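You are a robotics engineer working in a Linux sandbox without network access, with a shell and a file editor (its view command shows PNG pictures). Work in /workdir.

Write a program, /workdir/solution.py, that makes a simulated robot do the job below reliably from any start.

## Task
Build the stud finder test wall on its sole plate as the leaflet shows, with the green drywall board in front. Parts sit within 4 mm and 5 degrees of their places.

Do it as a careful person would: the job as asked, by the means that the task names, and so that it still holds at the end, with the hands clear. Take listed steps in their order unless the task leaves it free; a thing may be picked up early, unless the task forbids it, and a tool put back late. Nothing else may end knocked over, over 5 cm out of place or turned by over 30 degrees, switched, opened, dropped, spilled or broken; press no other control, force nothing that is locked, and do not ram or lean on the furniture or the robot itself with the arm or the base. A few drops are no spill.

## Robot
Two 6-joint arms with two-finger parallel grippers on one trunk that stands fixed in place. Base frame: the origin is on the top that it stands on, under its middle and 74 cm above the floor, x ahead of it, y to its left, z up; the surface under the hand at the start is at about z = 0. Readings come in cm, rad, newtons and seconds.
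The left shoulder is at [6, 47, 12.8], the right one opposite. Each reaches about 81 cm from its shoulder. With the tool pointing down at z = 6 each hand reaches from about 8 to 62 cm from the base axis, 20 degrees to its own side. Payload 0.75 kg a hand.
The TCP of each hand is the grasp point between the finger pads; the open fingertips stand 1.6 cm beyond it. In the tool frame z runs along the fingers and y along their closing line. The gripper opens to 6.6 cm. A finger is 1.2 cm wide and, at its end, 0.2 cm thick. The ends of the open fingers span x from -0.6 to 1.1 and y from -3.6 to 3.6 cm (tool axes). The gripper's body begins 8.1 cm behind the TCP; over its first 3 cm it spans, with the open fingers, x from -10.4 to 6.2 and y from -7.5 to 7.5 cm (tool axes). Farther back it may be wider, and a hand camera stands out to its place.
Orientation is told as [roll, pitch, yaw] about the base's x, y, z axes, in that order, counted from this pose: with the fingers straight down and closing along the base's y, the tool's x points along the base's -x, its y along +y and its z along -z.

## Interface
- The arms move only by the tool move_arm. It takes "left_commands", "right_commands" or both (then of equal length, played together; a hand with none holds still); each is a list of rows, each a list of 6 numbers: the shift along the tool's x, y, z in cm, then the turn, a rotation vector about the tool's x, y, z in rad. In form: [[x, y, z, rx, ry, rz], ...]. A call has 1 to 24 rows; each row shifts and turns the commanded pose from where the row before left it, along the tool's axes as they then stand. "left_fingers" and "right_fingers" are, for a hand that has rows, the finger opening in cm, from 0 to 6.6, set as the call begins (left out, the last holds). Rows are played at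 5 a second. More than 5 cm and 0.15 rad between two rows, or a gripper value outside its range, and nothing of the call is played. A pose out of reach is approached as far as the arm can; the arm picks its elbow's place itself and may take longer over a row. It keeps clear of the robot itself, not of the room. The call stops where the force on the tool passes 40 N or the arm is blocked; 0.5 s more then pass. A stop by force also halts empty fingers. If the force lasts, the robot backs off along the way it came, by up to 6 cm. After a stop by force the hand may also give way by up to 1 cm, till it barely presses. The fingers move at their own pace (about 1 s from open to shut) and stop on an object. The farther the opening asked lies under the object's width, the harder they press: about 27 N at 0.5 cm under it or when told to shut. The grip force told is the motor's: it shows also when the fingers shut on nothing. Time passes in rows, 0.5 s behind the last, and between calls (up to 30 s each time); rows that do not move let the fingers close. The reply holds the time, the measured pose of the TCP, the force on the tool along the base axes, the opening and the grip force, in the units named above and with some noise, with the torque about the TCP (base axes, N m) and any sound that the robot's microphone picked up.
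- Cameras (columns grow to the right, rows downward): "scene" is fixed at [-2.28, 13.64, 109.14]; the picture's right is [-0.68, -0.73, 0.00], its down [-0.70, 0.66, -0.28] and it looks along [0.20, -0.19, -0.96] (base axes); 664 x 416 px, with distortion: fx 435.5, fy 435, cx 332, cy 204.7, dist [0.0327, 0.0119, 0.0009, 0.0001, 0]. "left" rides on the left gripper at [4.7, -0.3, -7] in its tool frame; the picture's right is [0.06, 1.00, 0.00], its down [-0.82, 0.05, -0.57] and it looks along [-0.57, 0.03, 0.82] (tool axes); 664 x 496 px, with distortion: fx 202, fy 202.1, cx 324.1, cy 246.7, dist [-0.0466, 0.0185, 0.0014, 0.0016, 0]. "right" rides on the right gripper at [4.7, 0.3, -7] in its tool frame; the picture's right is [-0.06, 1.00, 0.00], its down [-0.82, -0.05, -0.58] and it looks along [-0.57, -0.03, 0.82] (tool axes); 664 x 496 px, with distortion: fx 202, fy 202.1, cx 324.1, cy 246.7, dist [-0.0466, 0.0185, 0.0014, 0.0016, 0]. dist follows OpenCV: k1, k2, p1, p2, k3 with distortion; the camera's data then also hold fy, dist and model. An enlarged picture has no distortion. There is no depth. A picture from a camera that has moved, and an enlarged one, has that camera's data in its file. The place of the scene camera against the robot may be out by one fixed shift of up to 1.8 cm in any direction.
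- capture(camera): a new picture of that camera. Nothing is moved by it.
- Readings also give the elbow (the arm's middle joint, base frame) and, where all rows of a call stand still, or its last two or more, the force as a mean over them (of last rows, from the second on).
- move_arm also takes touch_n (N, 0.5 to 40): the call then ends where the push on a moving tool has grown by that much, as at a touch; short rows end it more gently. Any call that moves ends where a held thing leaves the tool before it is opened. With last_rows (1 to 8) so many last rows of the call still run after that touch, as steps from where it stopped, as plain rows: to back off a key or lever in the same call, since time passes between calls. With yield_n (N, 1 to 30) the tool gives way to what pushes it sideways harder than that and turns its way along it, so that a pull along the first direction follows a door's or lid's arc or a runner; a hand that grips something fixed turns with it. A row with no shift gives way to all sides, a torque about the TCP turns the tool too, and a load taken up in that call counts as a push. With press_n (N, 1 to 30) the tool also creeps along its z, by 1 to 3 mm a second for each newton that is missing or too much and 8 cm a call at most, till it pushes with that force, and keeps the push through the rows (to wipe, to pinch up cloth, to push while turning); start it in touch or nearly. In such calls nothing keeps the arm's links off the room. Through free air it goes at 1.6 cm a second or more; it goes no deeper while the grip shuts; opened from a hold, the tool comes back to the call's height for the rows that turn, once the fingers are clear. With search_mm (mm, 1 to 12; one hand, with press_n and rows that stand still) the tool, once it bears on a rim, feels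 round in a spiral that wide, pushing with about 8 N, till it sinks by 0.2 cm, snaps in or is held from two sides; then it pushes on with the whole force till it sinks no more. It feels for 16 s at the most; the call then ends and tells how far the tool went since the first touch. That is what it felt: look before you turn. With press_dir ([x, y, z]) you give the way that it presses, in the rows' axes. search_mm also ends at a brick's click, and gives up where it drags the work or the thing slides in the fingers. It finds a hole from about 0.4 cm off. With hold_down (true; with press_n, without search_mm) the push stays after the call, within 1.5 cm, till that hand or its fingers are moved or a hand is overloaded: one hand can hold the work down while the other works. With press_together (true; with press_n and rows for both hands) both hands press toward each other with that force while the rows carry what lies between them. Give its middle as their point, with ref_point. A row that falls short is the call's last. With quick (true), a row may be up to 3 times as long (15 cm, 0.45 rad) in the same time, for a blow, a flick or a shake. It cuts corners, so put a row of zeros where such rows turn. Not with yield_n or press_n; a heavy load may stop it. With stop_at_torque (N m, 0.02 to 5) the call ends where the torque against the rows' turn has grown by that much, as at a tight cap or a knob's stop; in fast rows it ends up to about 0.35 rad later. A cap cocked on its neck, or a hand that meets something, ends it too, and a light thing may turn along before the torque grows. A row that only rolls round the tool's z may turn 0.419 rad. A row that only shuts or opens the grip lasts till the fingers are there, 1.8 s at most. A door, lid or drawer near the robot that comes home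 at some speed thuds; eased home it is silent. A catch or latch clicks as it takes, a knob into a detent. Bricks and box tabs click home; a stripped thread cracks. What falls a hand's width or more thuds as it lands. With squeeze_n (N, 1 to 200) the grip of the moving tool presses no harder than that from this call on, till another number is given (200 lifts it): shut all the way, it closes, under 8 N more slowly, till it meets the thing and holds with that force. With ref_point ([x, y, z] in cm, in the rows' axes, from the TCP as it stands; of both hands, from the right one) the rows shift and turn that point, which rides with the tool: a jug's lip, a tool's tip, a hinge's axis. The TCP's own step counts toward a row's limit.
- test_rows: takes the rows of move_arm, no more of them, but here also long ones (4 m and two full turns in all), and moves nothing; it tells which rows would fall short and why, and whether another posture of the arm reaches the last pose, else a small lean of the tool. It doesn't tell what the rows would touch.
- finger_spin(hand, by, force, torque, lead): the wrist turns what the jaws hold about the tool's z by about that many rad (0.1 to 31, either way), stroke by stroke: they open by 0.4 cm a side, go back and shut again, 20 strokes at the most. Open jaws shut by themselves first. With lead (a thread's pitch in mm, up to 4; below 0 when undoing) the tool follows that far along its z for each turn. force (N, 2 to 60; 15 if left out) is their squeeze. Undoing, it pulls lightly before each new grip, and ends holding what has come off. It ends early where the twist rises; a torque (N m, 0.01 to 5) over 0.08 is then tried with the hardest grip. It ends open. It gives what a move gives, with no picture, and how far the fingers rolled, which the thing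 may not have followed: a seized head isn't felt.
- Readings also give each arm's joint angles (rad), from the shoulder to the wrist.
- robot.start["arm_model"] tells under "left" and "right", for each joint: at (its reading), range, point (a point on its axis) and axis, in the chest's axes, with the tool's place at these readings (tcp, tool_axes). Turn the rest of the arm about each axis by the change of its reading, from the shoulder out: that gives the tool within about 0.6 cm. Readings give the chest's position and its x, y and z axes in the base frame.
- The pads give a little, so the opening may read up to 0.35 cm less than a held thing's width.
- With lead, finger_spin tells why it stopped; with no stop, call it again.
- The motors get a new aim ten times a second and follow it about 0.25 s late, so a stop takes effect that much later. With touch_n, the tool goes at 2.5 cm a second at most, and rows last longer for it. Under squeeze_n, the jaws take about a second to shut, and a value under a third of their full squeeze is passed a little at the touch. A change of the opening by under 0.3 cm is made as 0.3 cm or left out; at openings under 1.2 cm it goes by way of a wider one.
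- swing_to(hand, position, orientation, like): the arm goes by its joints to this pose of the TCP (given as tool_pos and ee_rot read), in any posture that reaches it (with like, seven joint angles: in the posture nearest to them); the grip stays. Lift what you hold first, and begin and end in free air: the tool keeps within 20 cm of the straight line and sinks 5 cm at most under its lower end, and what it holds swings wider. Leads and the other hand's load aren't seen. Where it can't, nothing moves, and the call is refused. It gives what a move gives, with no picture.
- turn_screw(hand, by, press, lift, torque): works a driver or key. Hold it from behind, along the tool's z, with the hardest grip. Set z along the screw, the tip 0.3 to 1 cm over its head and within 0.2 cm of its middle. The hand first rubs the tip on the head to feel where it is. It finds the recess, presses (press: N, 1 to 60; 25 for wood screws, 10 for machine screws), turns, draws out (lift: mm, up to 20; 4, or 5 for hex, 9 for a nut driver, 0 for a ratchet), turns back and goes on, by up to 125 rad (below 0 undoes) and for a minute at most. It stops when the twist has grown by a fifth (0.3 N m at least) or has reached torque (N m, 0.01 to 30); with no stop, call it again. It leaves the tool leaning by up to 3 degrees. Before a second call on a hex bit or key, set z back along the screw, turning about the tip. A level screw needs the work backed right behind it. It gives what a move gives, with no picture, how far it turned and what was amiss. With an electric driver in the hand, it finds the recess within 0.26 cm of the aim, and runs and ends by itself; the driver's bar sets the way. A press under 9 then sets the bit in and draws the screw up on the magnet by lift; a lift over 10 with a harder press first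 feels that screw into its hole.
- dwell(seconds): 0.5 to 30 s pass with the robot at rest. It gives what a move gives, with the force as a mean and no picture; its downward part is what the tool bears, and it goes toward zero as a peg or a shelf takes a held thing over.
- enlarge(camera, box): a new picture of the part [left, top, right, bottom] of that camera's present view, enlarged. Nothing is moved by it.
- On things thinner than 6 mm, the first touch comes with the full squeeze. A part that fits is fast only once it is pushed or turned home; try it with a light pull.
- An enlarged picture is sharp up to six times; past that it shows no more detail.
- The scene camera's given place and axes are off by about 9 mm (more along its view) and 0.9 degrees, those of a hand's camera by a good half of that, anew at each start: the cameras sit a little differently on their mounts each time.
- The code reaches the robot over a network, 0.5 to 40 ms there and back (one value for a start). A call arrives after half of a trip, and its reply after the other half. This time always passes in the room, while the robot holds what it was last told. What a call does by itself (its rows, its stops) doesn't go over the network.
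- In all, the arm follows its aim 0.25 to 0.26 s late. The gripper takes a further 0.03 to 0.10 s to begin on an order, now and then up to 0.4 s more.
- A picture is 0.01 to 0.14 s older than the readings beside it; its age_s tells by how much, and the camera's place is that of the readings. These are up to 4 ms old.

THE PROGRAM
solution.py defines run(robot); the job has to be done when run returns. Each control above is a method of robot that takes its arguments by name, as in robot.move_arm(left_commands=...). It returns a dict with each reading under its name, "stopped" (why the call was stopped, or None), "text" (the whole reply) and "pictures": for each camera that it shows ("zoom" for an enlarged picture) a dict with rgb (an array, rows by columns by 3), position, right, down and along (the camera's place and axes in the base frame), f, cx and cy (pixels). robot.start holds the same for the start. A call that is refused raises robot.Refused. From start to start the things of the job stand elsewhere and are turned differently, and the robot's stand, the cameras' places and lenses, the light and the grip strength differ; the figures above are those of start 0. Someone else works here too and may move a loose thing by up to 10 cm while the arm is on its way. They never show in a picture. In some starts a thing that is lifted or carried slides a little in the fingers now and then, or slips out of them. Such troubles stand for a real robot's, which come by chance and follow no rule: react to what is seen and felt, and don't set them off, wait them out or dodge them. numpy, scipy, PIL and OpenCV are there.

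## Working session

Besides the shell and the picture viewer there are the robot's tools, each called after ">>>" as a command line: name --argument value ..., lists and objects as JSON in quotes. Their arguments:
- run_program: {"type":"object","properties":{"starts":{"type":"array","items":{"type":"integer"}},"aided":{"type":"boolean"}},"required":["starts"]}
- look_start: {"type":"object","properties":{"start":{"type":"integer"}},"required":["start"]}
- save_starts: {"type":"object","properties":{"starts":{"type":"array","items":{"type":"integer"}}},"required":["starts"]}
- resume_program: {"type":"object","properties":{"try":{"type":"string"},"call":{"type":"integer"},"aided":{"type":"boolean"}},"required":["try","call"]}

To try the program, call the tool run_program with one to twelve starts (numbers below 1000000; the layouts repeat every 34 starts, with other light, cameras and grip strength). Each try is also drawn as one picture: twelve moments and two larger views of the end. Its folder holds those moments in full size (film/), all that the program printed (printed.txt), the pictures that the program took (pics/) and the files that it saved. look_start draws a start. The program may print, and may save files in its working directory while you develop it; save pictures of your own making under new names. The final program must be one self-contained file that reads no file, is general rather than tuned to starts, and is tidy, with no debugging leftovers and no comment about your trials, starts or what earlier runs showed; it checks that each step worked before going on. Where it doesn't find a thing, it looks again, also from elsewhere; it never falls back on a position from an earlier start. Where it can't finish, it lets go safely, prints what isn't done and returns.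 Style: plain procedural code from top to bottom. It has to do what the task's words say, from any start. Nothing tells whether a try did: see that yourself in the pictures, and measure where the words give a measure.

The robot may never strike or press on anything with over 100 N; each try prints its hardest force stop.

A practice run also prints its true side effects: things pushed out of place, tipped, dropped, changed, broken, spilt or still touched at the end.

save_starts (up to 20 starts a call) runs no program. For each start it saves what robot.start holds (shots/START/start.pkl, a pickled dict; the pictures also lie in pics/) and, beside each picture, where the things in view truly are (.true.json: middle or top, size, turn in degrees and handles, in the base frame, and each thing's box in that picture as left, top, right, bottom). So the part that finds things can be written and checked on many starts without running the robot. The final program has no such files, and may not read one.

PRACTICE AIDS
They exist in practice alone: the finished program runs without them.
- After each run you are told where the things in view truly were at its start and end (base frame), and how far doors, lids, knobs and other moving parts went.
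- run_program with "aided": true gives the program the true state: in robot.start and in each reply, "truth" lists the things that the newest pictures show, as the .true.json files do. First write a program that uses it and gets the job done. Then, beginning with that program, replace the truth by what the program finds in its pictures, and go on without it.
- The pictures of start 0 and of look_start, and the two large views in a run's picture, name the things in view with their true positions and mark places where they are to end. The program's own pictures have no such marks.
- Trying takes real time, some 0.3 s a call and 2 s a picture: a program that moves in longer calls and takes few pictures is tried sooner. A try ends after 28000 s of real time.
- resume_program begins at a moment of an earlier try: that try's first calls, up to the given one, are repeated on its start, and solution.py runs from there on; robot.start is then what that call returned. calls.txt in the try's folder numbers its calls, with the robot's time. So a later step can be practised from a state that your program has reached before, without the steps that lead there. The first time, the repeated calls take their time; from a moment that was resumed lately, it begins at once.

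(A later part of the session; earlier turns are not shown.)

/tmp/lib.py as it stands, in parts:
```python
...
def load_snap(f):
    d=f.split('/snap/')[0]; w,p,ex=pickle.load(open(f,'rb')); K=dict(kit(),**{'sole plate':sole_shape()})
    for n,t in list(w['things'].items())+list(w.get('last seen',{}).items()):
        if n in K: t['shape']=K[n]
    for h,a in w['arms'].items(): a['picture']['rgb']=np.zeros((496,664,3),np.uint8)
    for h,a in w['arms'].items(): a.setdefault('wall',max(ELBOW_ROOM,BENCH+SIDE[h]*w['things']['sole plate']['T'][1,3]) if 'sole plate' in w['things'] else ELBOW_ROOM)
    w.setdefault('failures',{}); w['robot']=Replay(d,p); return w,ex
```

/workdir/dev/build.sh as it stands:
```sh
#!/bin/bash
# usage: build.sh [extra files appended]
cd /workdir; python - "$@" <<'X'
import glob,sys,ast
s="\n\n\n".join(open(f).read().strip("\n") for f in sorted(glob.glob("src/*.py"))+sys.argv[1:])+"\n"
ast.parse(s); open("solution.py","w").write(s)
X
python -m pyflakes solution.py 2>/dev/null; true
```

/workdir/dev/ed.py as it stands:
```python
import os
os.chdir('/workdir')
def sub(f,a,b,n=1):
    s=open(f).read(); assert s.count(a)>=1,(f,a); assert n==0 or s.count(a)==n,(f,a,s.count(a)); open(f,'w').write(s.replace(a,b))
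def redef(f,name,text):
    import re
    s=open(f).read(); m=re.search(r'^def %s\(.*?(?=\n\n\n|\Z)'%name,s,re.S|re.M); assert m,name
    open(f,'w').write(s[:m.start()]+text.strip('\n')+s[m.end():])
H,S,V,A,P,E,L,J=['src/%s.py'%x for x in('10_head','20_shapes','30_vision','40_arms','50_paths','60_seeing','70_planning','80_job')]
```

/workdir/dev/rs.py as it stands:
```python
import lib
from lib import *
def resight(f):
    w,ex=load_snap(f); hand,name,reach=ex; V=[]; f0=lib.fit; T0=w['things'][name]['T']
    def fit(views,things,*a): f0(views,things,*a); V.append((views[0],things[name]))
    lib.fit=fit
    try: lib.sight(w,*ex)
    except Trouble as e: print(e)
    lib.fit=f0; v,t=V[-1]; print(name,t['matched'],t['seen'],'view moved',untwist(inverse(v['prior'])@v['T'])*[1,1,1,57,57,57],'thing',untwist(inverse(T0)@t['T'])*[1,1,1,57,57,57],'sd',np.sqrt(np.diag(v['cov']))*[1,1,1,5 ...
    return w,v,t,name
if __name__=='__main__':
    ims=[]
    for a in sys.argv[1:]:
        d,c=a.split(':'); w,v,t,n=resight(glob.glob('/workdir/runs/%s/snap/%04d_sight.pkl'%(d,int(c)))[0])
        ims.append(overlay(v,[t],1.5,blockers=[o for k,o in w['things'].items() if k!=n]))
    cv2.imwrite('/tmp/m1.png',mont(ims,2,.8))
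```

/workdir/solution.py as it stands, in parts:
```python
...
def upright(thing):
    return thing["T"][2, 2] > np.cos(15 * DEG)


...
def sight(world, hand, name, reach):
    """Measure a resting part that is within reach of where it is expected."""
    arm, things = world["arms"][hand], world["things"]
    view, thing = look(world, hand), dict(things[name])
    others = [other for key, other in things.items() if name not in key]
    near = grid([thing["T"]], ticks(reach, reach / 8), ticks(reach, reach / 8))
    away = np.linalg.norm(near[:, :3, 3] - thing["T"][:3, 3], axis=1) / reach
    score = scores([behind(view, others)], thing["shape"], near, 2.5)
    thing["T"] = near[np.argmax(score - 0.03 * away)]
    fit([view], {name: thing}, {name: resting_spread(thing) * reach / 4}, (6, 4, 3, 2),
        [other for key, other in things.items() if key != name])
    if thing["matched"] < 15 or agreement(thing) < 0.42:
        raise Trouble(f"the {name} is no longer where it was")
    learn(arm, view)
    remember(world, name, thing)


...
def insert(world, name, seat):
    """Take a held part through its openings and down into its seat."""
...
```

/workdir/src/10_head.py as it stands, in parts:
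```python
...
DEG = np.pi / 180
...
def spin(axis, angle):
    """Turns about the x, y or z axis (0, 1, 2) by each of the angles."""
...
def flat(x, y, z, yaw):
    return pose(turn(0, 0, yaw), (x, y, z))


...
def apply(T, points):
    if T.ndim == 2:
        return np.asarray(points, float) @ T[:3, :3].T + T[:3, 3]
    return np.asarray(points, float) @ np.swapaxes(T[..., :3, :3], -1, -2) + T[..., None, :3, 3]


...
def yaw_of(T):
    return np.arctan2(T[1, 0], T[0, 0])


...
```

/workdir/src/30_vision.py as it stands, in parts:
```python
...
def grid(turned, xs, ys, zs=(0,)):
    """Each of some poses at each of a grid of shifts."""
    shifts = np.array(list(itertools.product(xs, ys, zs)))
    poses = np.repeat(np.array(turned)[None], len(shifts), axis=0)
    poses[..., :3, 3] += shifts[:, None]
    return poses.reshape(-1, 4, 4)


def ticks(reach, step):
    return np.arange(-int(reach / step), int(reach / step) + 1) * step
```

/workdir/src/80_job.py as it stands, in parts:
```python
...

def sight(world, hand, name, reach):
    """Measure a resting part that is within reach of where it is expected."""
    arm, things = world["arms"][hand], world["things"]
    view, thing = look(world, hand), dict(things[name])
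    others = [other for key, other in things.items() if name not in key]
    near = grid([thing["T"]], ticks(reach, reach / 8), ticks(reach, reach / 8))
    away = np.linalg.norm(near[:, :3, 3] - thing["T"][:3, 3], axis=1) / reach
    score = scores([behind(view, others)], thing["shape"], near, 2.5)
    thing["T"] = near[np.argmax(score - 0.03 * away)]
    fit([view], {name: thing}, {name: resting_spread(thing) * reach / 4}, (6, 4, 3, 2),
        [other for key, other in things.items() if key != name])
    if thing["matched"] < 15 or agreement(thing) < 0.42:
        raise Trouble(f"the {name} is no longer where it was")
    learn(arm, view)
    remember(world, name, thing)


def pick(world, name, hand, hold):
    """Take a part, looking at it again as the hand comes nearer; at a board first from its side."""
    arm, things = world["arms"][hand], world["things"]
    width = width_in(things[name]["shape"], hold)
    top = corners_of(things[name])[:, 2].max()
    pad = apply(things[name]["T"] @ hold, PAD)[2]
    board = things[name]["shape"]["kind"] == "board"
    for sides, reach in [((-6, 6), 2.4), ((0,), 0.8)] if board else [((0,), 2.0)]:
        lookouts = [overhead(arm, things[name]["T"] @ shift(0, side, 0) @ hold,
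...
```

```bash
cd /workdir && grep -E "^\[(55[3-9]|5[6-9][0-9]) " runs/024_start49/log.txt | cut -c1-125 | grep -v "dip 2\.[4-9]" | tail -32; cd dev && python rs.py 024_start60:499 024_start60:501 | cut -c1-200
```

```text
[553 p161]  dip 1.35 (1) foot [-0.43 -0.03  1.79] lean [ 0.54 -0.1 ] yaw 0.0 Fz 5
[554 p161]  dip 1.49 (1) foot [-0.58 -0.06  1.62] lean [ 0.65 -0.04] yaw 0.0 Fz 4
[556 p163]  watch 2 foot [ 0.01 -0.03  1.68] lean [-1.7  -0.16] yaw -0.1 m 188/240 sole 118/132 dgrip [-0.06 -0.   -0.06] [-0
[560 p165]  watch 2 foot [0.04 0.35 3.05] lean [ 0.03 -1.66] yaw -0.3 m 232/282 sole 133/138 dgrip [0.1  0.01 0.06] [-0.8  1.
[562 p165]  steer 2.50 (2) foot [-0.09  0.01  2.4 ] lean [ 0.64 -0.39] yaw -0.0 Fz 2
[564 p167]  watch 2 foot [-0.08 -0.    2.39] lean [ 0.7  -0.38] yaw 0.0 m 205/278 sole 130/135 dgrip [-0.02  0.   -0.02] [-0.
[564 p167]  steer 2.50 (0) foot [-0.08 -0.    2.39] lean [ 0.7  -0.38] yaw 0.0 Fz 2
[565 p167]  dip 1.33 (1) foot [-0.05 -0.03  2.22] lean [ 0.31 -0.38] yaw 0.2 Fz 8
[570 p169]  watch 2 foot [-0.05 -0.29  2.64] lean [0.65 0.12] yaw 0.4 m 204/279 sole 133/138 dgrip [ 0.    0.   -0.01] [ 0.4 
[572 p169]  steer 2.50 (2) foot [-0.05  0.07  2.56] lean [ 0.77 -0.06] yaw 0.1 Fz -4
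[573 p169]  dip 1.31 (1) foot [0.01 0.06 1.45] lean [-0.26  0.62] yaw 0.1 Fz -4
[575 p171]  watch 2 foot [-0.03  0.03  1.49] lean [0.2  0.68] yaw -0.0 m 171/226 sole 114/137 dgrip [-0.07 -0.01 -0.05] [0.1 
[575 p171] ENTERED plywood board 2.0 dips 9 pics 16
[576 p171]  steer 1.20 (1) foot [-0.06  0.05  1.27] lean [0.09 0.79] yaw -0.0 Fz -2
[581 p173]  watch*2 foot [-0.17 -0.07 -0.72] lean [0.07 3.43] yaw -0.1 m 204/284 sole 120/155  
[586 p173]  post right eye-work [21.43 -0.36 26.06]
[588 p175]  watch*2 foot [-0.15 -0.03  0.1 ] lean [-0.03  3.52] yaw -0.1 m 246/346 sole 146/168  
[595 p175] CHOOSE plywood board right lean 0 pad [ 0.   0.  12.2] to [29.92 -8.23  1.2 ] True t=1482
[599 p176]  sight moved [ 0.13 -0.14 -0.08] m 75/78 
plywood board 42 89 view moved [ 0.03  0.    0.07 -0.06  0.09 -0.01] thing [ 0.02 -1.65  0.22  0.23  0.    0.05] sd [0.23 0.22 0.27 0.6  0.43 0.45]
plywood board 43 92 view moved [-0.    0.02  0.03 -0.05  0.01 -0.03] thing [-0.21  0.55 -0.08 -0.01 -0.   -0.49] sd [0.2  0.21 0.22 0.56 0.42 0.46]
```

View /tmp/m1.png

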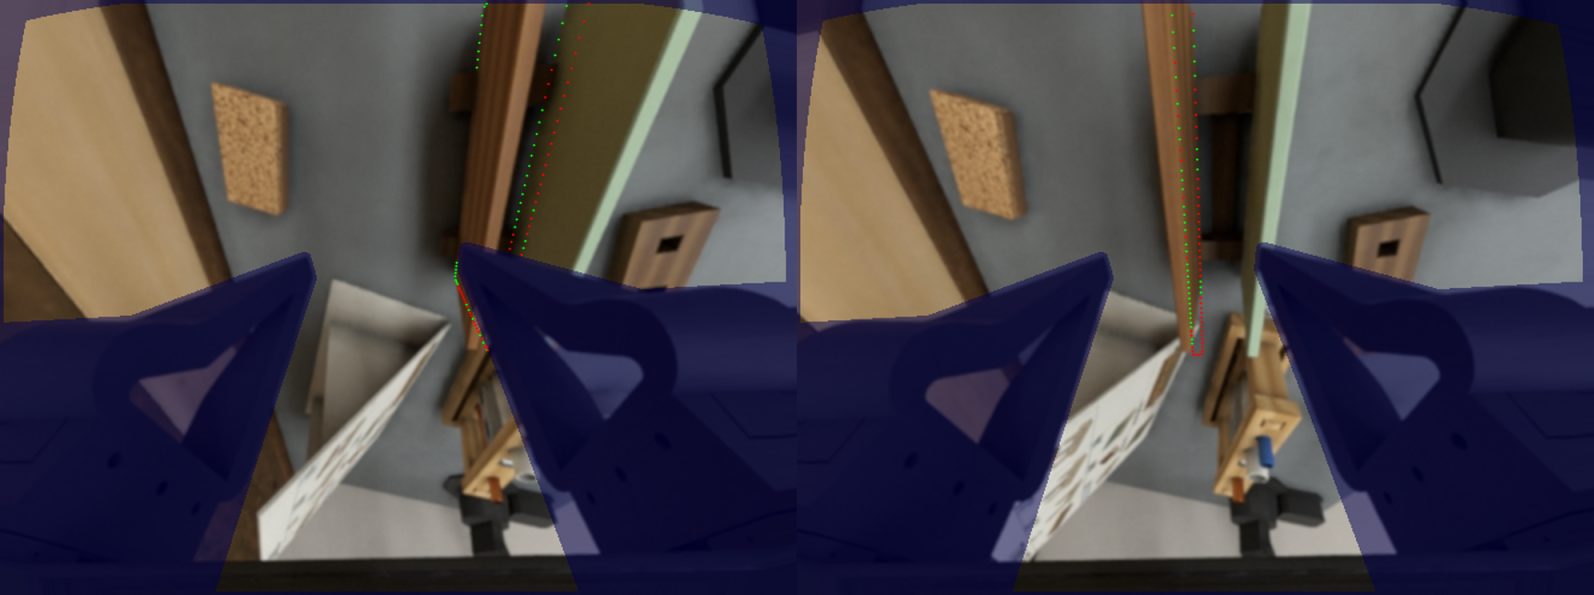

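```bash
cd /workdir/dev && cat > tmp_a.py <<'X'
import lib,inspect
from lib import *
old=lib.sight
src=open('/workdir/src/80_job.py').read(); s=src[src.index('def sight('):src.index('def pick(')]
s=s.replace('def sight(','def sight2(').replace('''    near = grid([thing["T"]], ticks(reach, reach / 8), ticks(reach, reach / 8))
''','''    turned = [thing["T"]]
    if thing["shape"]["kind"] == "board" and reach > 1:
        turned += [flat(*thing["T"][:3, 3], yaw_of(thing["T"])) @ spin(0, tilt * DEG) for tilt in ticks(6, 3)]
    near = grid(turned, ticks(reach, reach / 8), ticks(reach, reach / 8))
''')
exec(s,lib.__dict__)
for f in sorted(glob.glob('/workdir/runs/02[1-4]*/snap/*_sight.pkl')):
    ex=pickle.load(open(f,'rb'))[2]
    if 'board' not in ex[1] or ex[2]<1: continue
    out=[]
    for fn in (old,lib.sight2):
        w,ex=load_snap(f); t0=w['things'][ex[1]]['T']
        try: fn(w,*ex); t=w['things'][ex[1]]; out.append((t['matched'],t['seen'],apply(t['T'],(0,0,13)),np.arcsin(t['T'][2,1])/DEG))
        except Trouble: out.append((0,1,np.zeros(3),0))
    a,b=out
    flag=np.linalg.norm(a[2]-b[2])>.15 or abs(a[0]-b[0])>6
    if flag: print(f[14:-10],ex[1][:3],'tilt0 %.1f'%(np.arcsin(t0[2,1])/DEG),'old %d/%d %.1f'%(a[0],a[1],a[3]),'new %d/%d %.1f'%(b[0],b[1],b[3]),b[2]-a[2])
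    else: print('.',end='')
X
timeout 560 python tmp_a.py
```

```text
...........021_start29/snap/0669 dry tilt0 3.9 old 75/107 4.1 new 105/105 4.1 [-0.22 -0.15 -0.05]
....................023_start46/snap/0602 dry tilt0 0.3 old 87/109 0.1 new 88/110 0.1 [ 0.05  0.15 -0.  ]
................024_start60/snap/0499 ply tilt0 8.0 old 42/89 8.3 new 88/103 0.7 [1.65 0.4  0.15]
..
```

```bash
cd /workdir && python - <<'X'
import sys; sys.path.insert(0,'dev')
from ed import *
sub(J,'''    near = grid([thing["T"]], ticks(reach, reach / 8), ticks(reach, reach / 8))
''','''    turned = [thing["T"]]
    if thing["shape"]["kind"] == "board" and reach > 1 and upright(thing):
        plumb = flat(*thing["T"][:3, 3], yaw_of(thing["T"]))
        turned += [plumb @ spin(0, tilt * DEG) for tilt in ticks(6, 3)]
    near = grid(turned, ticks(reach, reach / 8), ticks(reach, reach / 8))
''')
sub(J,'''"""Measure a resting part that is within reach of where it is expected."""''','''"""Measure a resting part that is within reach of where it is expected; a board may lean."""''')
X
cp -r src bak/src_025 && dev/build.sh && python dev/lint.py && cd dev && python rs.py 024_start60:499 | cut -c1-60; cd ..; grep -n -i -E "DBG|debug|start[0-9]| start [0-9]|pickle|open\(|trial run|run [0-9]|truth" solution.py | cut -c1-140; md5sum solution.py
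```

```text
nodoc ['sole_shape', 'stud_shape', 'plate_shape', 'pipe_shape', 'board_shape', 'leaflet_shape', 'new_arm']
2053 lines; >100: 0 >110: 0
plywood board 88 103 view moved [-0.01 -0.01 -0.11  0.11 -0.
4:screwed down, so each picture of it also tells how far that arm's readings are from the truth.
620:# lead from the readings to the truth: a twist of the base, a lasting offset and a passing slack
2f43a75b6f68c5ab352588c6abf2e869  solution.py
```

>>> run_program --starts '[52,36,66,38,55,56]'

```text
start 52: the program ran to its end; ended at 1101 s after 641 calls; force stops 0; side effects: none; picture: runs/025_start52/film.png
truly, at the start (base frame, cm): pine stud middle [33.7, 19.7, 6.7], turned -65.0 degrees; steel stud middle [42.6, 26.8, 6.7], turned 52.0 degrees; pine stud middle [40.8, 3.4, 6.7], turned 170.0 degrees; top plate middle [18.5, 21.1, 0.9], turned 59.0 degrees; copper pipe middle [29.1, -41.0, 8.5], turned -122.0 degrees; white pipe middle [25.6, -46.5, 8.5], turned -127.0 degrees; blue conduit middle [22.3, -52.0, 8.5], turned -122.0 degrees; drywall board middle [42.1, -47.1, 7.3], turned -83.0 degrees; plywood board middle [48.1, -46.4, 7.3], turned -83.0 degrees; pipe block middle [25.7, -46.5, 1.5], turned -122.0 degrees; board stand middle [45.1, -46.8, 1.3], turned -83.0 degrees; test wall leaflet middle [55.4, -8.8, 13.3], turned -90.0 degrees
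truly, at the end (base frame, cm): pine stud middle [31.0, -2.2, 7.9], turned -90.0 degrees; steel stud middle [31.0, -13.0, 7.9], turned 90.0 degrees; pine stud middle [31.0, -23.8, 7.9], turned 90.0 degrees; top plate middle [31.0, -13.0, 13.4], turned -90.0 degrees; copper pipe middle [31.1, -7.5, 9.1], turned -81.0 degrees; white pipe middle [30.9, -16.9, 9.1], turned -82.0 degrees; blue conduit middle [31.0, -20.4, 9.1], turned -28.0 degrees; drywall board middle [27.9, -13.1, 7.7], turned -90.0 degrees; plywood board middle [34.2, -13.0, 7.7], turned -90.0 degrees; pipe block middle [25.6, -46.4, 1.5], turned -121.0 degrees; board stand middle [45.1, -46.8, 1.3], turned -83.0 degrees
Looking again: the steel stud slipped out of the fingers
The wall is built.

start 36: the program ran to its end; ended at 997 s after 576 calls; force stops 0; side effects: none; picture: runs/025_start36/film.png
truly, at the start (base frame, cm): pine stud middle [43.2, 14.1, 6.7], turned -80.0 degrees; steel stud middle [40.2, 21.9, 6.7], turned -76.0 degrees; pine stud middle [19.6, 11.7, 6.7], turned -98.0 degrees; top plate middle [28.0, 34.0, 0.9], turned -178.0 degrees; copper pipe middle [19.4, -13.4, 8.5], turned -102.0 degrees; white pipe middle [18.1, -19.8, 8.5], turned -102.0 degrees; blue conduit middle [16.8, -26.2, 8.5], turned -102.0 degrees; drywall board middle [41.4, -36.3, 7.3], turned -68.0 degrees; plywood board middle [47.0, -34.0, 7.3], turned -68.0 degrees; pipe block middle [18.1, -19.8, 1.5], turned -102.0 degrees; test wall leaflet middle [61.3, 1.6, 13.3], turned -93.0 degrees; board stand middle [44.2, -35.2, 1.3], turned -68.0 degrees
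truly, at the end (base frame, cm): pine stud middle [31.0, 7.8, 7.9], turned -90.0 degrees; steel stud middle [31.0, -3.0, 7.9], turned -90.0 degrees; pine stud middle [31.0, -13.8, 7.9], turned -90.0 degrees; top plate middle [31.1, -3.0, 13.4], turned -90.0 degrees; copper pipe middle [31.0, 2.4, 9.1], turned -117.0 degrees; white pipe middle [31.1, -6.8, 9.1], turned -99.0 degrees; blue conduit middle [31.0, -10.3, 9.1], turned -93.0 degrees; drywall board middle [27.8, -2.9, 7.7], turned -90.0 degrees; plywood board middle [34.2, -2.9, 7.7], turned -90.0 degrees; board stand middle [43.8, -35.3, 1.3], turned -68.0 degrees; pipe block middle [18.0, -20.1, 1.5], turned -102.0 degrees
The wall is built.

start 66: the program ran to its end; ended at 1047 s after 609 calls; force stops 0; side effects: none; picture: runs/025_start66/film.png
truly, at the start (base frame, cm): pine stud middle [40.5, 22.7, 6.7], turned -76.0 degrees; steel stud middle [28.7, 35.2, 6.7], turned 0.0 degrees; pine stud middle [30.4, 23.4, 6.7], turned 83.0 degrees; top plate middle [11.1, 20.6, 0.9], turned 70.0 degrees; copper pipe middle [24.0, -24.2, 8.5], turned -98.0 degrees; white pipe middle [23.1, -30.6, 8.5], turned -98.0 degrees; blue conduit middle [22.1, -37.0, 8.5], turned -98.0 degrees; drywall board middle [40.8, -35.9, 7.3], turned -58.0 degrees; plywood board middle [45.9, -32.8, 7.3], turned -58.0 degrees; test wall leaflet middle [57.5, 9.5, 13.3], turned -100.0 degrees; pipe block middle [23.1, -30.6, 1.5], turned -98.0 degrees; board stand middle [43.4, -34.3, 1.3], turned -58.0 degrees; sanding block middle [67.0, -33.0, 1.5], turned -98.0 degrees
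truly, at the end (base frame, cm): pine stud middle [31.0, -13.8, 7.9], turned -90.0 degrees; steel stud middle [31.0, -3.0, 7.9], turned -90.0 degrees; pine stud middle [31.0, 7.8, 7.9], turned 90.0 degrees; top plate middle [31.0, -3.0, 13.4], turned -90.0 degrees; copper pipe middle [31.0, 2.3, 9.1], turned -118.0 degrees; white pipe middle [31.1, -6.7, 9.1], turned -92.0 degrees; blue conduit middle [30.9, -10.4, 9.1], turned -74.0 degrees; drywall board middle [27.8, -2.9, 7.7], turned -90.0 degrees; plywood board middle [34.2, -3.1, 7.7], turned -90.0 degrees; pipe block middle [23.1, -30.6, 1.5], turned -98.0 degrees; board stand middle [43.0, -34.5, 1.3], turned -57.0 degrees
The wall is built.

start 38: the program ran to its end; ended at 1041 s after 588 calls; force stops 0; side effects: none; picture: runs/025_start38/film.png
truly, at the start (base frame, cm): pine stud middle [25.0, 17.9, 6.7], turned -127.0 degrees; steel stud middle [27.8, 30.5, 6.7], turned -112.0 degrees; pine stud middle [33.0, 15.3, 6.7], turned -43.0 degrees; top plate middle [13.1, 18.3, 0.9], turned -116.0 degrees; copper pipe middle [19.0, -35.8, 8.5], turned -64.0 degrees; white pipe middle [21.8, -41.7, 8.5], turned -63.0 degrees; blue conduit middle [24.7, -47.5, 8.5], turned -64.0 degrees; drywall board middle [38.7, -30.7, 7.3], turned -106.0 degrees; plywood board middle [44.4, -32.3, 7.3], turned -106.0 degrees; test wall leaflet middle [49.8, 7.5, 13.3], turned -92.0 degrees; pipe block middle [21.9, -41.7, 1.5], turned -64.0 degrees; board stand middle [41.5, -31.5, 1.3], turned -106.0 degrees
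truly, at the end (base frame, cm): pine stud middle [31.0, 2.8, 7.9], turned -90.0 degrees; steel stud middle [31.0, -8.0, 7.9], turned -90.0 degrees; pine stud middle [31.0, -18.8, 7.9], turned -90.0 degrees; top plate middle [31.0, -8.0, 13.4], turned -90.0 degrees; copper pipe middle [30.9, -2.7, 9.1], turned -93.0 degrees; white pipe middle [30.9, -11.7, 9.1], turned -30.0 degrees; blue conduit middle [31.1, -15.3, 9.1], turned 5.0 degrees; drywall board middle [27.8, -8.0, 7.7], turned -90.0 degrees; plywood board middle [34.2, -8.1, 7.7], turned -90.0 degrees; pipe block middle [21.8, -41.7, 1.5], turned -64.0 degrees; board stand middle [41.4, -31.5, 1.3], turned -106.0 degrees
The wall is built.

start 55: the program ran to its end; ended at 1012 s after 588 calls; force stops 0; side effects: none; picture: runs/025_start55/film.png
truly, at the start (base frame, cm): pine stud middle [35.0, 15.3, 6.7], turned -68.0 degrees; steel stud middle [33.6, 36.6, 6.7], turned -136.0 degrees; pine stud middle [26.8, 15.8, 6.7], turned -154.0 degrees; top plate middle [19.5, 24.9, 0.9], turned -89.0 degrees; copper pipe middle [17.8, -16.7, 8.5], turned -114.0 degrees; white pipe middle [15.1, -22.7, 8.5], turned -114.0 degrees; blue conduit middle [12.5, -28.6, 8.5], turned -114.0 degrees; drywall board middle [39.0, -34.0, 7.3], turned -84.0 degrees; plywood board middle [44.9, -33.3, 7.3], turned -84.0 degrees; test wall leaflet middle [51.6, 13.8, 13.3], turned -87.0 degrees; board stand middle [41.9, -33.7, 1.3], turned -84.0 degrees; pipe block middle [15.1, -22.7, 1.5], turned -114.0 degrees; sanding block middle [67.0, -33.0, 1.5], turned -98.0 degrees
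truly, at the end (base frame, cm): pine stud middle [31.0, -13.8, 7.9], turned -90.0 degrees; steel stud middle [31.0, -3.0, 7.9], turned 90.0 degrees; pine stud middle [31.0, 7.8, 7.9], turned -90.0 degrees; top plate middle [31.0, -3.0, 13.4], turned -90.0 degrees; copper pipe middle [30.9, 2.5, 9.1], turned -121.0 degrees; white pipe middle [31.1, -6.7, 9.1], turned -127.0 degrees; blue conduit middle [30.9, -10.5, 9.1], turned -120.0 degrees; drywall board middle [27.8, -3.1, 7.7], turned -90.0 degrees; plywood board middle [34.2, -3.1, 7.7], turned -90.0 degrees; pipe block middle [15.1, -22.7, 1.5], turned -114.0 degrees; board stand middle [41.8, -33.7, 1.3], turned -85.0 degrees; test wall leaflet middle [51.6, 13.8, 13.3], turned -87.0 degrees
The wall is built.

start 56: the program ran to its end; ended at 967 s after 549 calls; force stops 0; side effects: none; picture: runs/025_start56/film.png
truly, at the start (base frame, cm): pine stud middle [26.6, 16.0, 6.7], turned -95.0 degrees; steel stud middle [41.0, 24.7, 6.7], turned -104.0 degrees; pine stud middle [40.8, 12.1, 6.7], turned -108.0 degrees; top plate middle [13.8, 26.3, 0.9], turned -121.0 degrees; copper pipe middle [28.2, -23.5, 8.5], turned -113.0 degrees; white pipe middle [25.7, -29.5, 8.5], turned -113.0 degrees; blue conduit middle [23.1, -35.5, 8.5], turned -113.0 degrees; drywall board middle [40.5, -37.7, 7.3], turned -86.0 degrees; plywood board middle [46.5, -37.2, 7.3], turned -86.0 degrees; pipe block middle [25.7, -29.5, 1.5], turned -113.0 degrees; test wall leaflet middle [55.8, 5.2, 13.3], turned -92.0 degrees; board stand middle [43.5, -37.5, 1.3], turned -86.0 degrees; sanding block middle [67.0, -33.0, 1.5], turned -98.0 degrees
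truly, at the end (base frame, cm): pine stud middle [31.0, 7.8, 7.9], turned -90.0 degrees; steel stud middle [31.0, -3.0, 7.9], turned -90.0 degrees; pine stud middle [31.0, -13.8, 7.9], turned -90.0 degrees; top plate middle [31.0, -3.0, 13.4], turned -90.0 degrees; copper pipe middle [30.9, 2.3, 9.1], turned -100.0 degrees; white pipe middle [30.9, -6.8, 9.1], turned -93.0 degrees; blue conduit middle [30.9, -10.5, 9.1], turned -80.0 degrees; drywall board middle [27.8, -3.1, 7.7], turned -90.0 degrees; plywood board middle [34.3, -3.1, 7.7], turned -90.0 degrees; pipe block middle [25.6, -29.6, 1.5], turned -113.0 degrees; board stand middle [43.4, -37.5, 1.3], turned -86.0 degrees
The wall is built.
```

```bash
cd /workdir && md5sum solution.py && cp solution.py bak/solution_025.py
```

```text
2f43a75b6f68c5ab352588c6abf2e869  solution.py
```

>>> run_program --starts '[1020,1031,1034,1036,1027,1029]'

```text
start 1020: the program ran to its end; ended at 1111 s after 678 calls; force stops 0; side effects: none; picture: runs/026_start1020/film.png
truly, at the start (base frame, cm): pine stud middle [20.7, 16.9, 6.7], turned -128.0 degrees; steel stud middle [37.3, 32.7, 6.7], turned -95.0 degrees; pine stud middle [42.8, 10.5, 6.7], turned -111.0 degrees; top plate middle [11.1, 22.5, 0.9], turned 105.0 degrees; copper pipe middle [12.1, -23.0, 8.5], turned -51.0 degrees; white pipe middle [16.1, -28.1, 8.5], turned -51.0 degrees; blue conduit middle [20.2, -33.2, 8.5], turned -51.0 degrees; drywall board middle [43.9, -34.0, 7.3], turned -104.0 degrees; plywood board middle [49.7, -35.4, 7.3], turned -104.0 degrees; test wall leaflet middle [58.1, 6.8, 13.3], turned -89.0 degrees; pipe block middle [16.1, -28.1, 1.5], turned -51.0 degrees; board stand middle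 [46.8, -34.7, 1.3], turned -104.0 degrees
truly, at the end (base frame, cm): pine stud middle [31.0, -13.8, 7.9], turned -90.0 degrees; steel stud middle [31.0, -3.0, 7.9], turned -90.0 degrees; pine stud middle [31.0, 7.8, 7.9], turned -90.0 degrees; top plate middle [31.0, -3.0, 13.4], turned -90.0 degrees; copper pipe middle [30.9, 2.4, 9.1], turned -42.0 degrees; white pipe middle [30.9, -6.8, 9.1], turned -42.0 degrees; blue conduit middle [30.9, -10.3, 9.1], turned -15.0 degrees; drywall board middle [27.8, -3.0, 7.7], turned -90.0 degrees; plywood board middle [34.2, -3.0, 7.7], turned -90.0 degrees; pipe block middle [16.1, -28.1, 1.5], turned -51.0 degrees; board stand middle [46.8, -34.7, 1.3], turned -104.0 degrees
The wall is built.

start 1031: the program ran to its end; ended at 994 s after 585 calls; force stops 0; side effects: none; picture: runs/026_start1031/film.png
truly, at the start (base frame, cm): pine stud middle [42.1, 4.9, 6.7], turned -95.0 degrees; steel stud middle [40.1, 13.4, 6.7], turned -163.0 degrees; pine stud middle [34.4, 10.3, 6.7], turned -172.0 degrees; top plate middle [19.7, 20.7, 0.9], turned -74.0 degrees; copper pipe middle [26.5, -40.3, 8.5], turned -87.0 degrees; white pipe middle [26.8, -46.8, 8.5], turned -87.0 degrees; blue conduit middle [27.2, -53.3, 8.5], turned -87.0 degrees; drywall board middle [38.4, -40.2, 7.3], turned -83.0 degrees; plywood board middle [44.3, -39.5, 7.3], turned -83.0 degrees; board stand middle [41.4, -39.9, 1.3], turned -83.0 degrees; pipe block middle [26.8, -46.8, 1.5], turned -87.0 degrees; sanding block middle [67.0, -43.0, 1.5], turned -98.0 degrees
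truly, at the end (base frame, cm): pine stud middle [31.0, -23.8, 7.9], turned 90.0 degrees; steel stud middle [31.0, -13.0, 7.9], turned 90.0 degrees; pine stud middle [31.0, -2.2, 7.9], turned 90.0 degrees; top plate middle [31.0, -13.0, 13.4], turned -90.0 degrees; copper pipe middle [30.9, -7.5, 9.1], turned -43.0 degrees; white pipe middle [30.9, -16.8, 9.1], turned -32.0 degrees; blue conduit middle [31.1, -20.4, 9.1], turned -3.0 degrees; drywall board middle [27.8, -13.0, 7.7], turned -90.0 degrees; plywood board middle [34.1, -12.9, 7.7], turned -90.0 degrees; pipe block middle [26.8, -46.8, 1.5], turned -87.0 degrees; board stand middle [41.1, -39.9, 1.3], turned -83.0 degrees
The wall is built.

start 1034: the program ran to its end; ended at 956 s after 555 calls; force stops 0; side effects: none; picture: runs/026_start1034/film.png
truly, at the start (base frame, cm): pine stud middle [24.3, 31.4, 6.7], turned -82.0 degrees; steel stud middle [22.5, 38.6, 6.7], turned -113.0 degrees; pine stud middle [19.7, 22.0, 6.7], turned -136.0 degrees; top plate middle [-2.6, 27.2, 0.9], turned -31.0 degrees; copper pipe middle [3.9, -13.6, 8.5], turned -84.0 degrees; white pipe middle [4.6, -20.1, 8.5], turned -84.0 degrees; blue conduit middle [5.3, -26.5, 8.5], turned -84.0 degrees; drywall board middle [26.4, -33.0, 7.3], turned -85.0 degrees; plywood board middle [31.7, -32.8, 7.3], turned -85.0 degrees; test wall leaflet middle [45.0, 20.2, 13.3], turned -69.0 degrees; board stand middle [28.7, -33.1, 1.3], turned -85.0 degrees; pipe block middle [4.6, -20.1, 1.5], turned -84.0 degrees; sanding block middle [57.0, -28.0, 1.5], turned -98.0 degrees
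truly, at the end (base frame, cm): pine stud middle [21.0, 12.8, 7.9], turned -90.0 degrees; steel stud middle [21.0, 2.0, 7.9], turned -90.0 degrees; pine stud middle [21.0, -8.8, 7.9], turned -90.0 degrees; top plate middle [21.0, 2.0, 13.4], turned -90.0 degrees; copper pipe middle [21.1, 7.4, 9.1], turned -103.0 degrees; white pipe middle [21.1, -1.9, 9.1], turned -104.0 degrees; blue conduit middle [20.9, -5.5, 9.1], turned -106.0 degrees; drywall board middle [17.8, 1.9, 7.7], turned -90.0 degrees; plywood board middle [24.2, 2.1, 7.7], turned -90.0 degrees; board stand middle [28.7, -33.1, 1.3], turned -85.0 degrees; test wall leaflet middle [45.0, 20.2, 13.3], turned -69.0 degrees; parts bin middle [53.0, -54.0, 6.3], turned -86.0 degrees; pipe block middle [4.6, -20.1, 1.5], turned -84.0 degrees
The wall is built.

start 1036: the program ran to its end; ended at 963 s after 564 calls; force stops 0; side effects: none; picture: runs/026_start1036/film.png
truly, at the start (base frame, cm): pine stud middle [28.5, 34.5, 6.7], turned -58.0 degrees; steel stud middle [33.8, 27.4, 6.7], turned -115.0 degrees; pine stud middle [35.6, 13.0, 6.7], turned -129.0 degrees; top plate middle [5.5, 22.4, 0.9], turned -55.0 degrees; copper pipe middle [7.2, -11.2, 8.5], turned -77.0 degrees; white pipe middle [8.7, -17.5, 8.5], turned -77.0 degrees; blue conduit middle [10.2, -23.8, 8.5], turned -77.0 degrees; drywall board middle [37.2, -32.4, 7.3], turned -88.0 degrees; plywood board middle [43.2, -32.2, 7.3], turned -88.0 degrees; test wall leaflet middle [56.3, 18.9, 13.3], turned -88.0 degrees; board stand middle [40.2, -32.3, 1.3], turned -88.0 degrees; pipe block middle [8.7, -17.5, 1.5], turned -77.0 degrees; sanding block middle [62.0, -28.0, 1.5], turned -98.0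 degrees
truly, at the end (base frame, cm): pine stud middle [26.0, 12.8, 7.9], turned -90.0 degrees; steel stud middle [26.0, 2.0, 7.9], turned -90.0 degrees; pine stud middle [26.0, -8.8, 7.9], turned -90.0 degrees; top plate middle [26.0, 2.0, 13.4], turned -90.0 degrees; copper pipe middle [26.0, 7.5, 9.1], turned -27.0 degrees; white pipe middle [25.9, -1.8, 9.1], turned -116.0 degrees; blue conduit middle [26.0, -5.4, 9.1], turned -91.0 degrees; drywall board middle [22.8, 2.0, 7.7], turned -90.0 degrees; plywood board middle [29.2, 2.1, 7.7], turned -90.0 degrees; board stand middle [39.9, -32.3, 1.3], turned -87.0 degrees; pipe block middle [8.7, -17.5, 1.5], turned -77.0 degrees
The wall is built.

start 1027: the program ran to its end; ended at 1072 s after 633 calls; force stops 0; side effects: none; picture: runs/026_start1027/film.png
truly, at the start (base frame, cm): pine stud middle [20.8, 33.4, 6.7], turned -89.0 degrees; steel stud middle [30.0, 56.9, 6.7], turned -80.0 degrees; pine stud middle [32.9, 43.0, 6.7], turned 18.0 degrees; top plate middle [20.8, 50.2, 0.9], turned -77.0 degrees; copper pipe middle [15.3, 0.7, 8.5], turned -74.0 degrees; white pipe middle [17.1, -5.6, 8.5], turned -74.0 degrees; blue conduit middle [18.9, -11.8, 8.5], turned -74.0 degrees; drywall board middle [30.3, -19.7, 7.3], turned -92.0 degrees; plywood board middle [36.3, -19.9, 7.3], turned -92.0 degrees; pipe block middle [17.1, -5.6, 1.5], turned -74.0 degrees; board stand middle [33.3, -19.8, 1.3], turned -92.0 degrees; test wall leaflet middle [54.1, 23.8, 13.3], turned -87.0 degrees
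truly, at the end (base frame, cm): pine stud middle [31.0, 6.2, 7.9], turned -90.0 degrees; steel stud middle [31.0, 17.0, 7.9], turned -90.0 degrees; pine stud middle [31.0, 27.8, 7.9], turned -90.0 degrees; top plate middle [31.0, 16.9, 13.4], turned -90.0 degrees; copper pipe middle [31.0, 22.4, 9.1], turned -46.0 degrees; white pipe middle [30.9, 13.2, 9.1], turned -44.0 degrees; blue conduit middle [30.9, 9.6, 9.1], turned -90.0 degrees; drywall board middle [27.8, 17.0, 7.7], turned -90.0 degrees; plywood board middle [34.2, 17.0, 7.7], turned -90.0 degrees; board stand middle [32.9, -19.9, 1.3], turned -92.0 degrees; test wall leaflet middle [54.1, 23.8, 13.3], turned -87.0 degrees
Looking again: the drywall board slipped out of the fingers
The wall is built.

start 1029: the simulator could not run this start; take another
```

```bash
cd /workdir && ls runs | grep ^026; ls -la runs/026_start1029 2>&1 | head; tail -3 runs/026_start1029/calls.txt 2>/dev/null | cut -c1-200; df -h /workdir | tail -1; free -m | head -2
```

```text
026_start1020
026_start1027
026_start1031
026_start1034
026_start1036
ls: cannot access 'runs/026_start1029': No such file or directory
/dev/vda        252G  8.2G   73G  11% /
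               total        used        free      shared  buff/cache   available
Mem:            3984         362        3489          13         387        3621
```

>>> run_program --starts '[1063,1030,1033,1025,1026]'

```text
start 1063: the program ran to its end; ended at 968 s after 564 calls; force stops 0; side effects: none; picture: runs/027_start1063/film.png
truly, at the start (base frame, cm): pine stud middle [31.1, 25.0, 6.7], turned -71.0 degrees; steel stud middle [38.9, 37.3, 6.7], turned -83.0 degrees; pine stud middle [25.0, 17.8, 6.7], turned 5.0 degrees; top plate middle [8.1, 21.6, 0.9], turned 49.0 degrees; copper pipe middle [24.1, -29.6, 8.5], turned -97.0 degrees; white pipe middle [23.2, -36.1, 8.5], turned -97.0 degrees; blue conduit middle [21.8, -41.8, 8.5], turned -99.0 degrees; drywall board middle [36.8, -33.3, 7.3], turned -125.0 degrees; plywood board middle [41.7, -36.8, 7.3], turned -125.0 degrees; board stand middle [39.2, -35.1, 1.3], turned -125.0 degrees; test wall leaflet middle [55.8, 9.7, 13.3], turned -89.0 degrees; pipe block middle [23.2, -36.1, 1.5], turned -97.0 degrees; sanding block middle [67.0, -33.0, 1.5], turned -98.0 degrees; parts bin middle [63.0, -59.0, 6.3], turned -86.0 degrees
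truly, at the end (base frame, cm): pine stud middle [31.0, 7.8, 7.9], turned -90.0 degrees; steel stud middle [31.0, -3.0, 7.9], turned -90.0 degrees; pine stud middle [31.0, -13.8, 7.9], turned -90.0 degrees; top plate middle [31.0, -3.1, 13.4], turned -90.0 degrees; copper pipe middle [31.0, 2.3, 9.1], turned -99.0 degrees; white pipe middle [30.9, -6.7, 9.1], turned -75.0 degrees; blue conduit middle [30.9, -10.5, 9.1], turned -92.0 degrees; drywall board middle [27.8, -3.0, 7.7], turned -90.0 degrees; plywood board middle [34.2, -3.0, 7.7], turned -90.0 degrees; pipe block middle [23.0, -36.1, 1.5], turned -98.0 degrees; board stand middle [39.2, -35.0, 1.3], turned -125.0 degrees
The wall is built.

start 1030: the program ran to its end; ended at 994 s after 577 calls; force stops 0; side effects: none; picture: runs/027_start1030/film.png
truly, at the start (base frame, cm): pine stud middle [38.3, 30.2, 6.7], turned 59.0 degrees; steel stud middle [30.3, 37.2, 6.7], turned -63.0 degrees; pine stud middle [21.4, 10.3, 6.7], turned -58.0 degrees; top plate middle [10.7, 22.3, 0.9], turned -79.0 degrees; copper pipe middle [10.5, -16.0, 8.5], turned -64.0 degrees; white pipe middle [13.4, -21.8, 8.5], turned -64.0 degrees; blue conduit middle [16.3, -27.6, 8.5], turned -64.0 degrees; drywall board middle [38.9, -35.5, 7.3], turned -90.0 degrees; plywood board middle [44.9, -35.4, 7.3], turned -90.0 degrees; test wall leaflet middle [58.1, 2.2, 13.3], turned -78.0 degrees; pipe block middle [13.4, -21.8, 1.5], turned -64.0 degrees; board stand middle [41.9, -35.4, 1.3], turned -90.0 degrees
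truly, at the end (base frame, cm): pine stud middle [31.0, 7.8, 7.9], turned 90.0 degrees; steel stud middle [31.0, -3.0, 7.9], turned -90.0 degrees; pine stud middle [31.0, -13.8, 7.9], turned -90.0 degrees; top plate middle [31.0, -3.0, 13.4], turned -90.0 degrees; copper pipe middle [31.0, 2.5, 9.1], turned -105.0 degrees; white pipe middle [30.9, -6.9, 9.1], turned -77.0 degrees; blue conduit middle [31.1, -10.4, 9.1], turned -68.0 degrees; drywall board middle [27.8, -3.1, 7.7], turned -90.0 degrees; plywood board middle [34.2, -3.1, 7.7], turned -90.0 degrees; board stand middle [41.8, -35.4, 1.3], turned -89.0 degrees; pipe block middle [13.4, -21.8, 1.5], turned -64.0 degrees
The wall is built.

start 1033: the program ran to its end; ended at 1233 s after 610 calls; force stops 0; side effects: none; picture: runs/027_start1033/film.png
truly, at the start (base frame, cm): pine stud middle [24.2, 28.9, 6.7], turned -96.0 degrees; steel stud middle [33.0, 34.2, 6.7], turned -67.0 degrees; pine stud middle [34.3, 18.0, 6.7], turned -80.0 degrees; top plate middle [11.7, 23.2, 0.9], turned -63.0 degrees; copper pipe middle [14.4, -22.6, 8.5], turned -65.0 degrees; white pipe middle [17.1, -28.5, 8.5], turned -65.0 degrees; blue conduit middle [19.9, -34.3, 8.5], turned -65.0 degrees; drywall board middle [40.2, -34.2, 7.3], turned -113.0 degrees; plywood board middle [45.7, -36.5, 7.3], turned -113.0 degrees; test wall leaflet middle [52.5, 13.9, 13.3], turned -96.0 degrees; pipe block middle [17.1, -28.5, 1.5], turned -65.0 degrees; board stand middle [43.0, -35.3, 1.3], turned -113.0 degrees
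truly, at the end (base frame, cm): pine stud middle [31.0, 7.8, 7.9], turned -90.0 degrees; steel stud middle [31.0, -3.0, 7.9], turned -90.0 degrees; pine stud middle [31.0, -13.8, 7.9], turned -90.0 degrees; top plate middle [31.0, -2.9, 13.4], turned -90.0 degrees; copper pipe middle [31.0, 2.4, 9.1], turned -96.0 degrees; white pipe middle [30.9, -6.8, 9.1], turned -59.0 degrees; blue conduit middle [30.9, -10.5, 9.1], turned -26.0 degrees; drywall board middle [40.0, -34.0, 7.3], turned -114.0 degrees; plywood board middle [50.0, -41.6, 2.1], turned -118.0 degrees; pipe block middle [17.1, -28.5, 1.5], turned -65.0 degrees; board stand middle [42.7, -35.2, 1.3], turned -115.0 degrees
Looking again: the plywood board slipped out of the fingers
Looking again: no way to bring the plywood board to its place
Looking again: no way to bring the plywood board to its place
Looking again: no way to bring the plywood board to its place
Looking again: no way to bring the plywood board to its place
Looking again: no way to bring the plywood board to its place
Looking again: no way to bring the plywood board to its place
Looking again: no way to bring the plywood board to its place
Stopped: no way to bring the plywood board to its place
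Not in place: drywall board, plywood board

start 1025: the program ran to its end; ended at 998 s after 597 calls; force stops 0; side effects: none; picture: runs/027_start1025/film.png
truly, at the start (base frame, cm): pine stud middle [19.2, 30.9, 6.7], turned -74.0 degrees; steel stud middle [27.8, 44.1, 6.7], turned -117.0 degrees; pine stud middle [36.5, 20.7, 6.7], turned 15.0 degrees; top plate middle [2.2, 24.5, 0.9], turned 0.0 degrees; copper pipe middle [16.4, -20.4, 8.5], turned -110.0 degrees; white pipe middle [14.1, -26.5, 8.5], turned -110.0 degrees; blue conduit middle [11.8, -32.6, 8.5], turned -110.0 degrees; drywall board middle [30.1, -26.9, 7.3], turned -102.0 degrees; plywood board middle [35.9, -28.2, 7.3], turned -102.0 degrees; test wall leaflet middle [54.3, 9.3, 13.3], turned -76.0 degrees; board stand middle [33.0, -27.5, 1.3], turned -102.0 degrees; pipe block middle [14.1, -26.5, 1.5], turned -110.0 degrees
truly, at the end (base frame, cm): pine stud middle [26.0, 12.8, 7.9], turned -90.0 degrees; steel stud middle [26.0, 2.0, 7.9], turned -90.0 degrees; pine stud middle [26.0, -8.8, 7.9], turned -90.0 degrees; top plate middle [26.0, 2.0, 13.4], turned -90.0 degrees; copper pipe middle [26.0, 7.6, 9.1], turned -104.0 degrees; white pipe middle [25.9, -1.9, 9.1], turned -117.0 degrees; blue conduit middle [25.9, -5.4, 9.1], turned -111.0 degrees; drywall board middle [22.8, 2.0, 7.7], turned -90.0 degrees; plywood board middle [29.2, 1.9, 7.7], turned -90.0 degrees; board stand middle [32.9, -27.5, 1.3], turned -102.0 degrees; pipe block middle [14.1, -26.5, 1.5], turned -110.0 degrees
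The wall is built.

start 1026: the program ran to its end; ended at 1042 s after 582 calls; force stops 0; side effects: none; picture: runs/027_start1026/film.png
truly, at the start (base frame, cm): pine stud middle [39.3, 24.4, 6.7], turned -66.0 degrees; steel stud middle [43.7, 30.1, 6.7], turned -61.0 degrees; pine stud middle [41.8, 11.4, 6.7], turned -49.0 degrees; top plate middle [20.1, 33.2, 0.9], turned 70.0 degrees; copper pipe middle [15.7, -19.2, 8.5], turned -119.0 degrees; white pipe middle [12.5, -24.9, 8.5], turned -119.0 degrees; blue conduit middle [9.3, -30.6, 8.5], turned -119.0 degrees; drywall board middle [42.0, -34.8, 7.3], turned -56.0 degrees; plywood board middle [47.0, -31.4, 7.3], turned -56.0 degrees; test wall leaflet middle [59.1, 2.5, 13.3], turned -82.0 degrees; pipe block middle [12.5, -24.9, 1.5], turned -119.0 degrees; board stand middle [44.5, -33.1, 1.3], turned -56.0 degrees
truly, at the end (base frame, cm): pine stud middle [31.0, 7.8, 7.9], turned -90.0 degrees; steel stud middle [31.0, -3.0, 7.9], turned -90.0 degrees; pine stud middle [31.0, -13.8, 7.9], turned -90.0 degrees; top plate middle [31.0, -3.0, 13.4], turned -90.0 degrees; copper pipe middle [30.9, 2.5, 9.1], turned -120.0 degrees; white pipe middle [31.0, -6.8, 9.1], turned -134.0 degrees; blue conduit middle [30.9, -10.5, 9.1], turned -129.0 degrees; drywall board middle [27.8, -3.1, 7.7], turned -90.0 degrees; plywood board middle [34.2, -2.3, 8.7], turned -90.0 degrees; pipe block middle [12.5, -25.0, 1.5], turned -119.0 degrees; board stand middle [44.5, -33.1, 1.3], turned -56.0 degrees
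The wall is built.
```

```bash
cd /workdir; d=runs/027_start1026; ls $d/pics | grep png | tail -42 | tr '\n' ' '; tail -112 $d/calls.txt | cut -c1-60 | awk '{printf "%s | ", $0}' | cut -c1-1500
```

```text
501_zoom.png 502_zoom.png 504_zoom.png 505_zoom.png 507_zoom.png 508_zoom.png 514_zoom.png 515_zoom.png 520_zoom.png 521_zoom.png 525_zoom.png 526_zoom.png 536_right.png 539_right.png 543_right.png 545_right.png 551_zoom.png 556_zoom.png 557_zoom.png 559_zoom.png 560_zoom.png 564_zoom.png 565_zoom.png 567_zoom.png 568_zoom.png 574_zoom.png 575_zoom.png 587_right.png 589_right.png 592_right.png 595_right.png 604_zoom.png 608_zoom.png 609_zoom.png 611_zoom.png 612_zoom.png 618_zoom.png 619_zoom.png 621_zoom.png 622_zoom.png 627_zoom.png 628_zoom.png 471 835.2 s move_arm | 472 837.0 s move_arm | 473 837.0 s enlarge | 474 837.2 s enlarge | 475 842.7 s swing_to | 476 844.0 s move_arm | 477 848.8 s move_arm | 478 848.9 s enlarge | 479 849.0 s enlarge | 480 857.5 s move_arm | 481 862.8 s move_arm | 482 864.8 s move_arm | 483 865.1 s test_rows | 484 865.1 s test_rows | 485 865.1 s test_rows | 486 865.2 s test_rows | 487 870.0 s move_arm | 488 871.9 s move_arm | 489 872.0 s capture | 490 874.3 s move_arm | 491 876.0 s move_arm | 492 876.1 s capture | 493 878.1 s move_arm | 494 879.6 s move_arm | 495 879.7 s capture | 496 881.7 s move_arm | 497 881.7 s capture | 498 882.9 s move_arm | 499 885.1 s move_arm | 500 887.8 s move_arm | 501 890.5 s move_arm | 502 892.3 s move_arm | 503 892.4 s enlarge | 504 895.0 s move_arm | 505 896.9 s move_arm | 506 903.7 s move_arm | 507 905.6 s move_arm | 508 905.7 s enlarge | 509 905.8 s enlarge | 510 910.9 s move_arm | 511 911.0 s enlarge | 512 911.1 s enlarge | 513 916.3 s move_arm | 514 917.2 s move_arm | 515 918.2 s move_arm | 516 918.3 s enlarge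 | 517 918.4 s enlarge | 518 923.1 s move_arm | 519 923.1 s enlarge | 520 923.3 s enlarge | 521 928.3 s move_arm | 522 930.0 s move_arm | 523 933.0 s move_arm | 524 934.7 s move_arm | 525 934.8 s enlarge | 526 935.0 s enlarge | 527 939.3 s swing_to | 528 940.6 s move_arm | 529 946.0 s move_arm | 530 946.7 s move_arm | 531 952.1 s move_arm | 532 954.0 s move_arm | 533 954.2 s test_rows | 534 954.3 s test_rows | 535 954.3 s test_rows | 536 954.4 s test_
```

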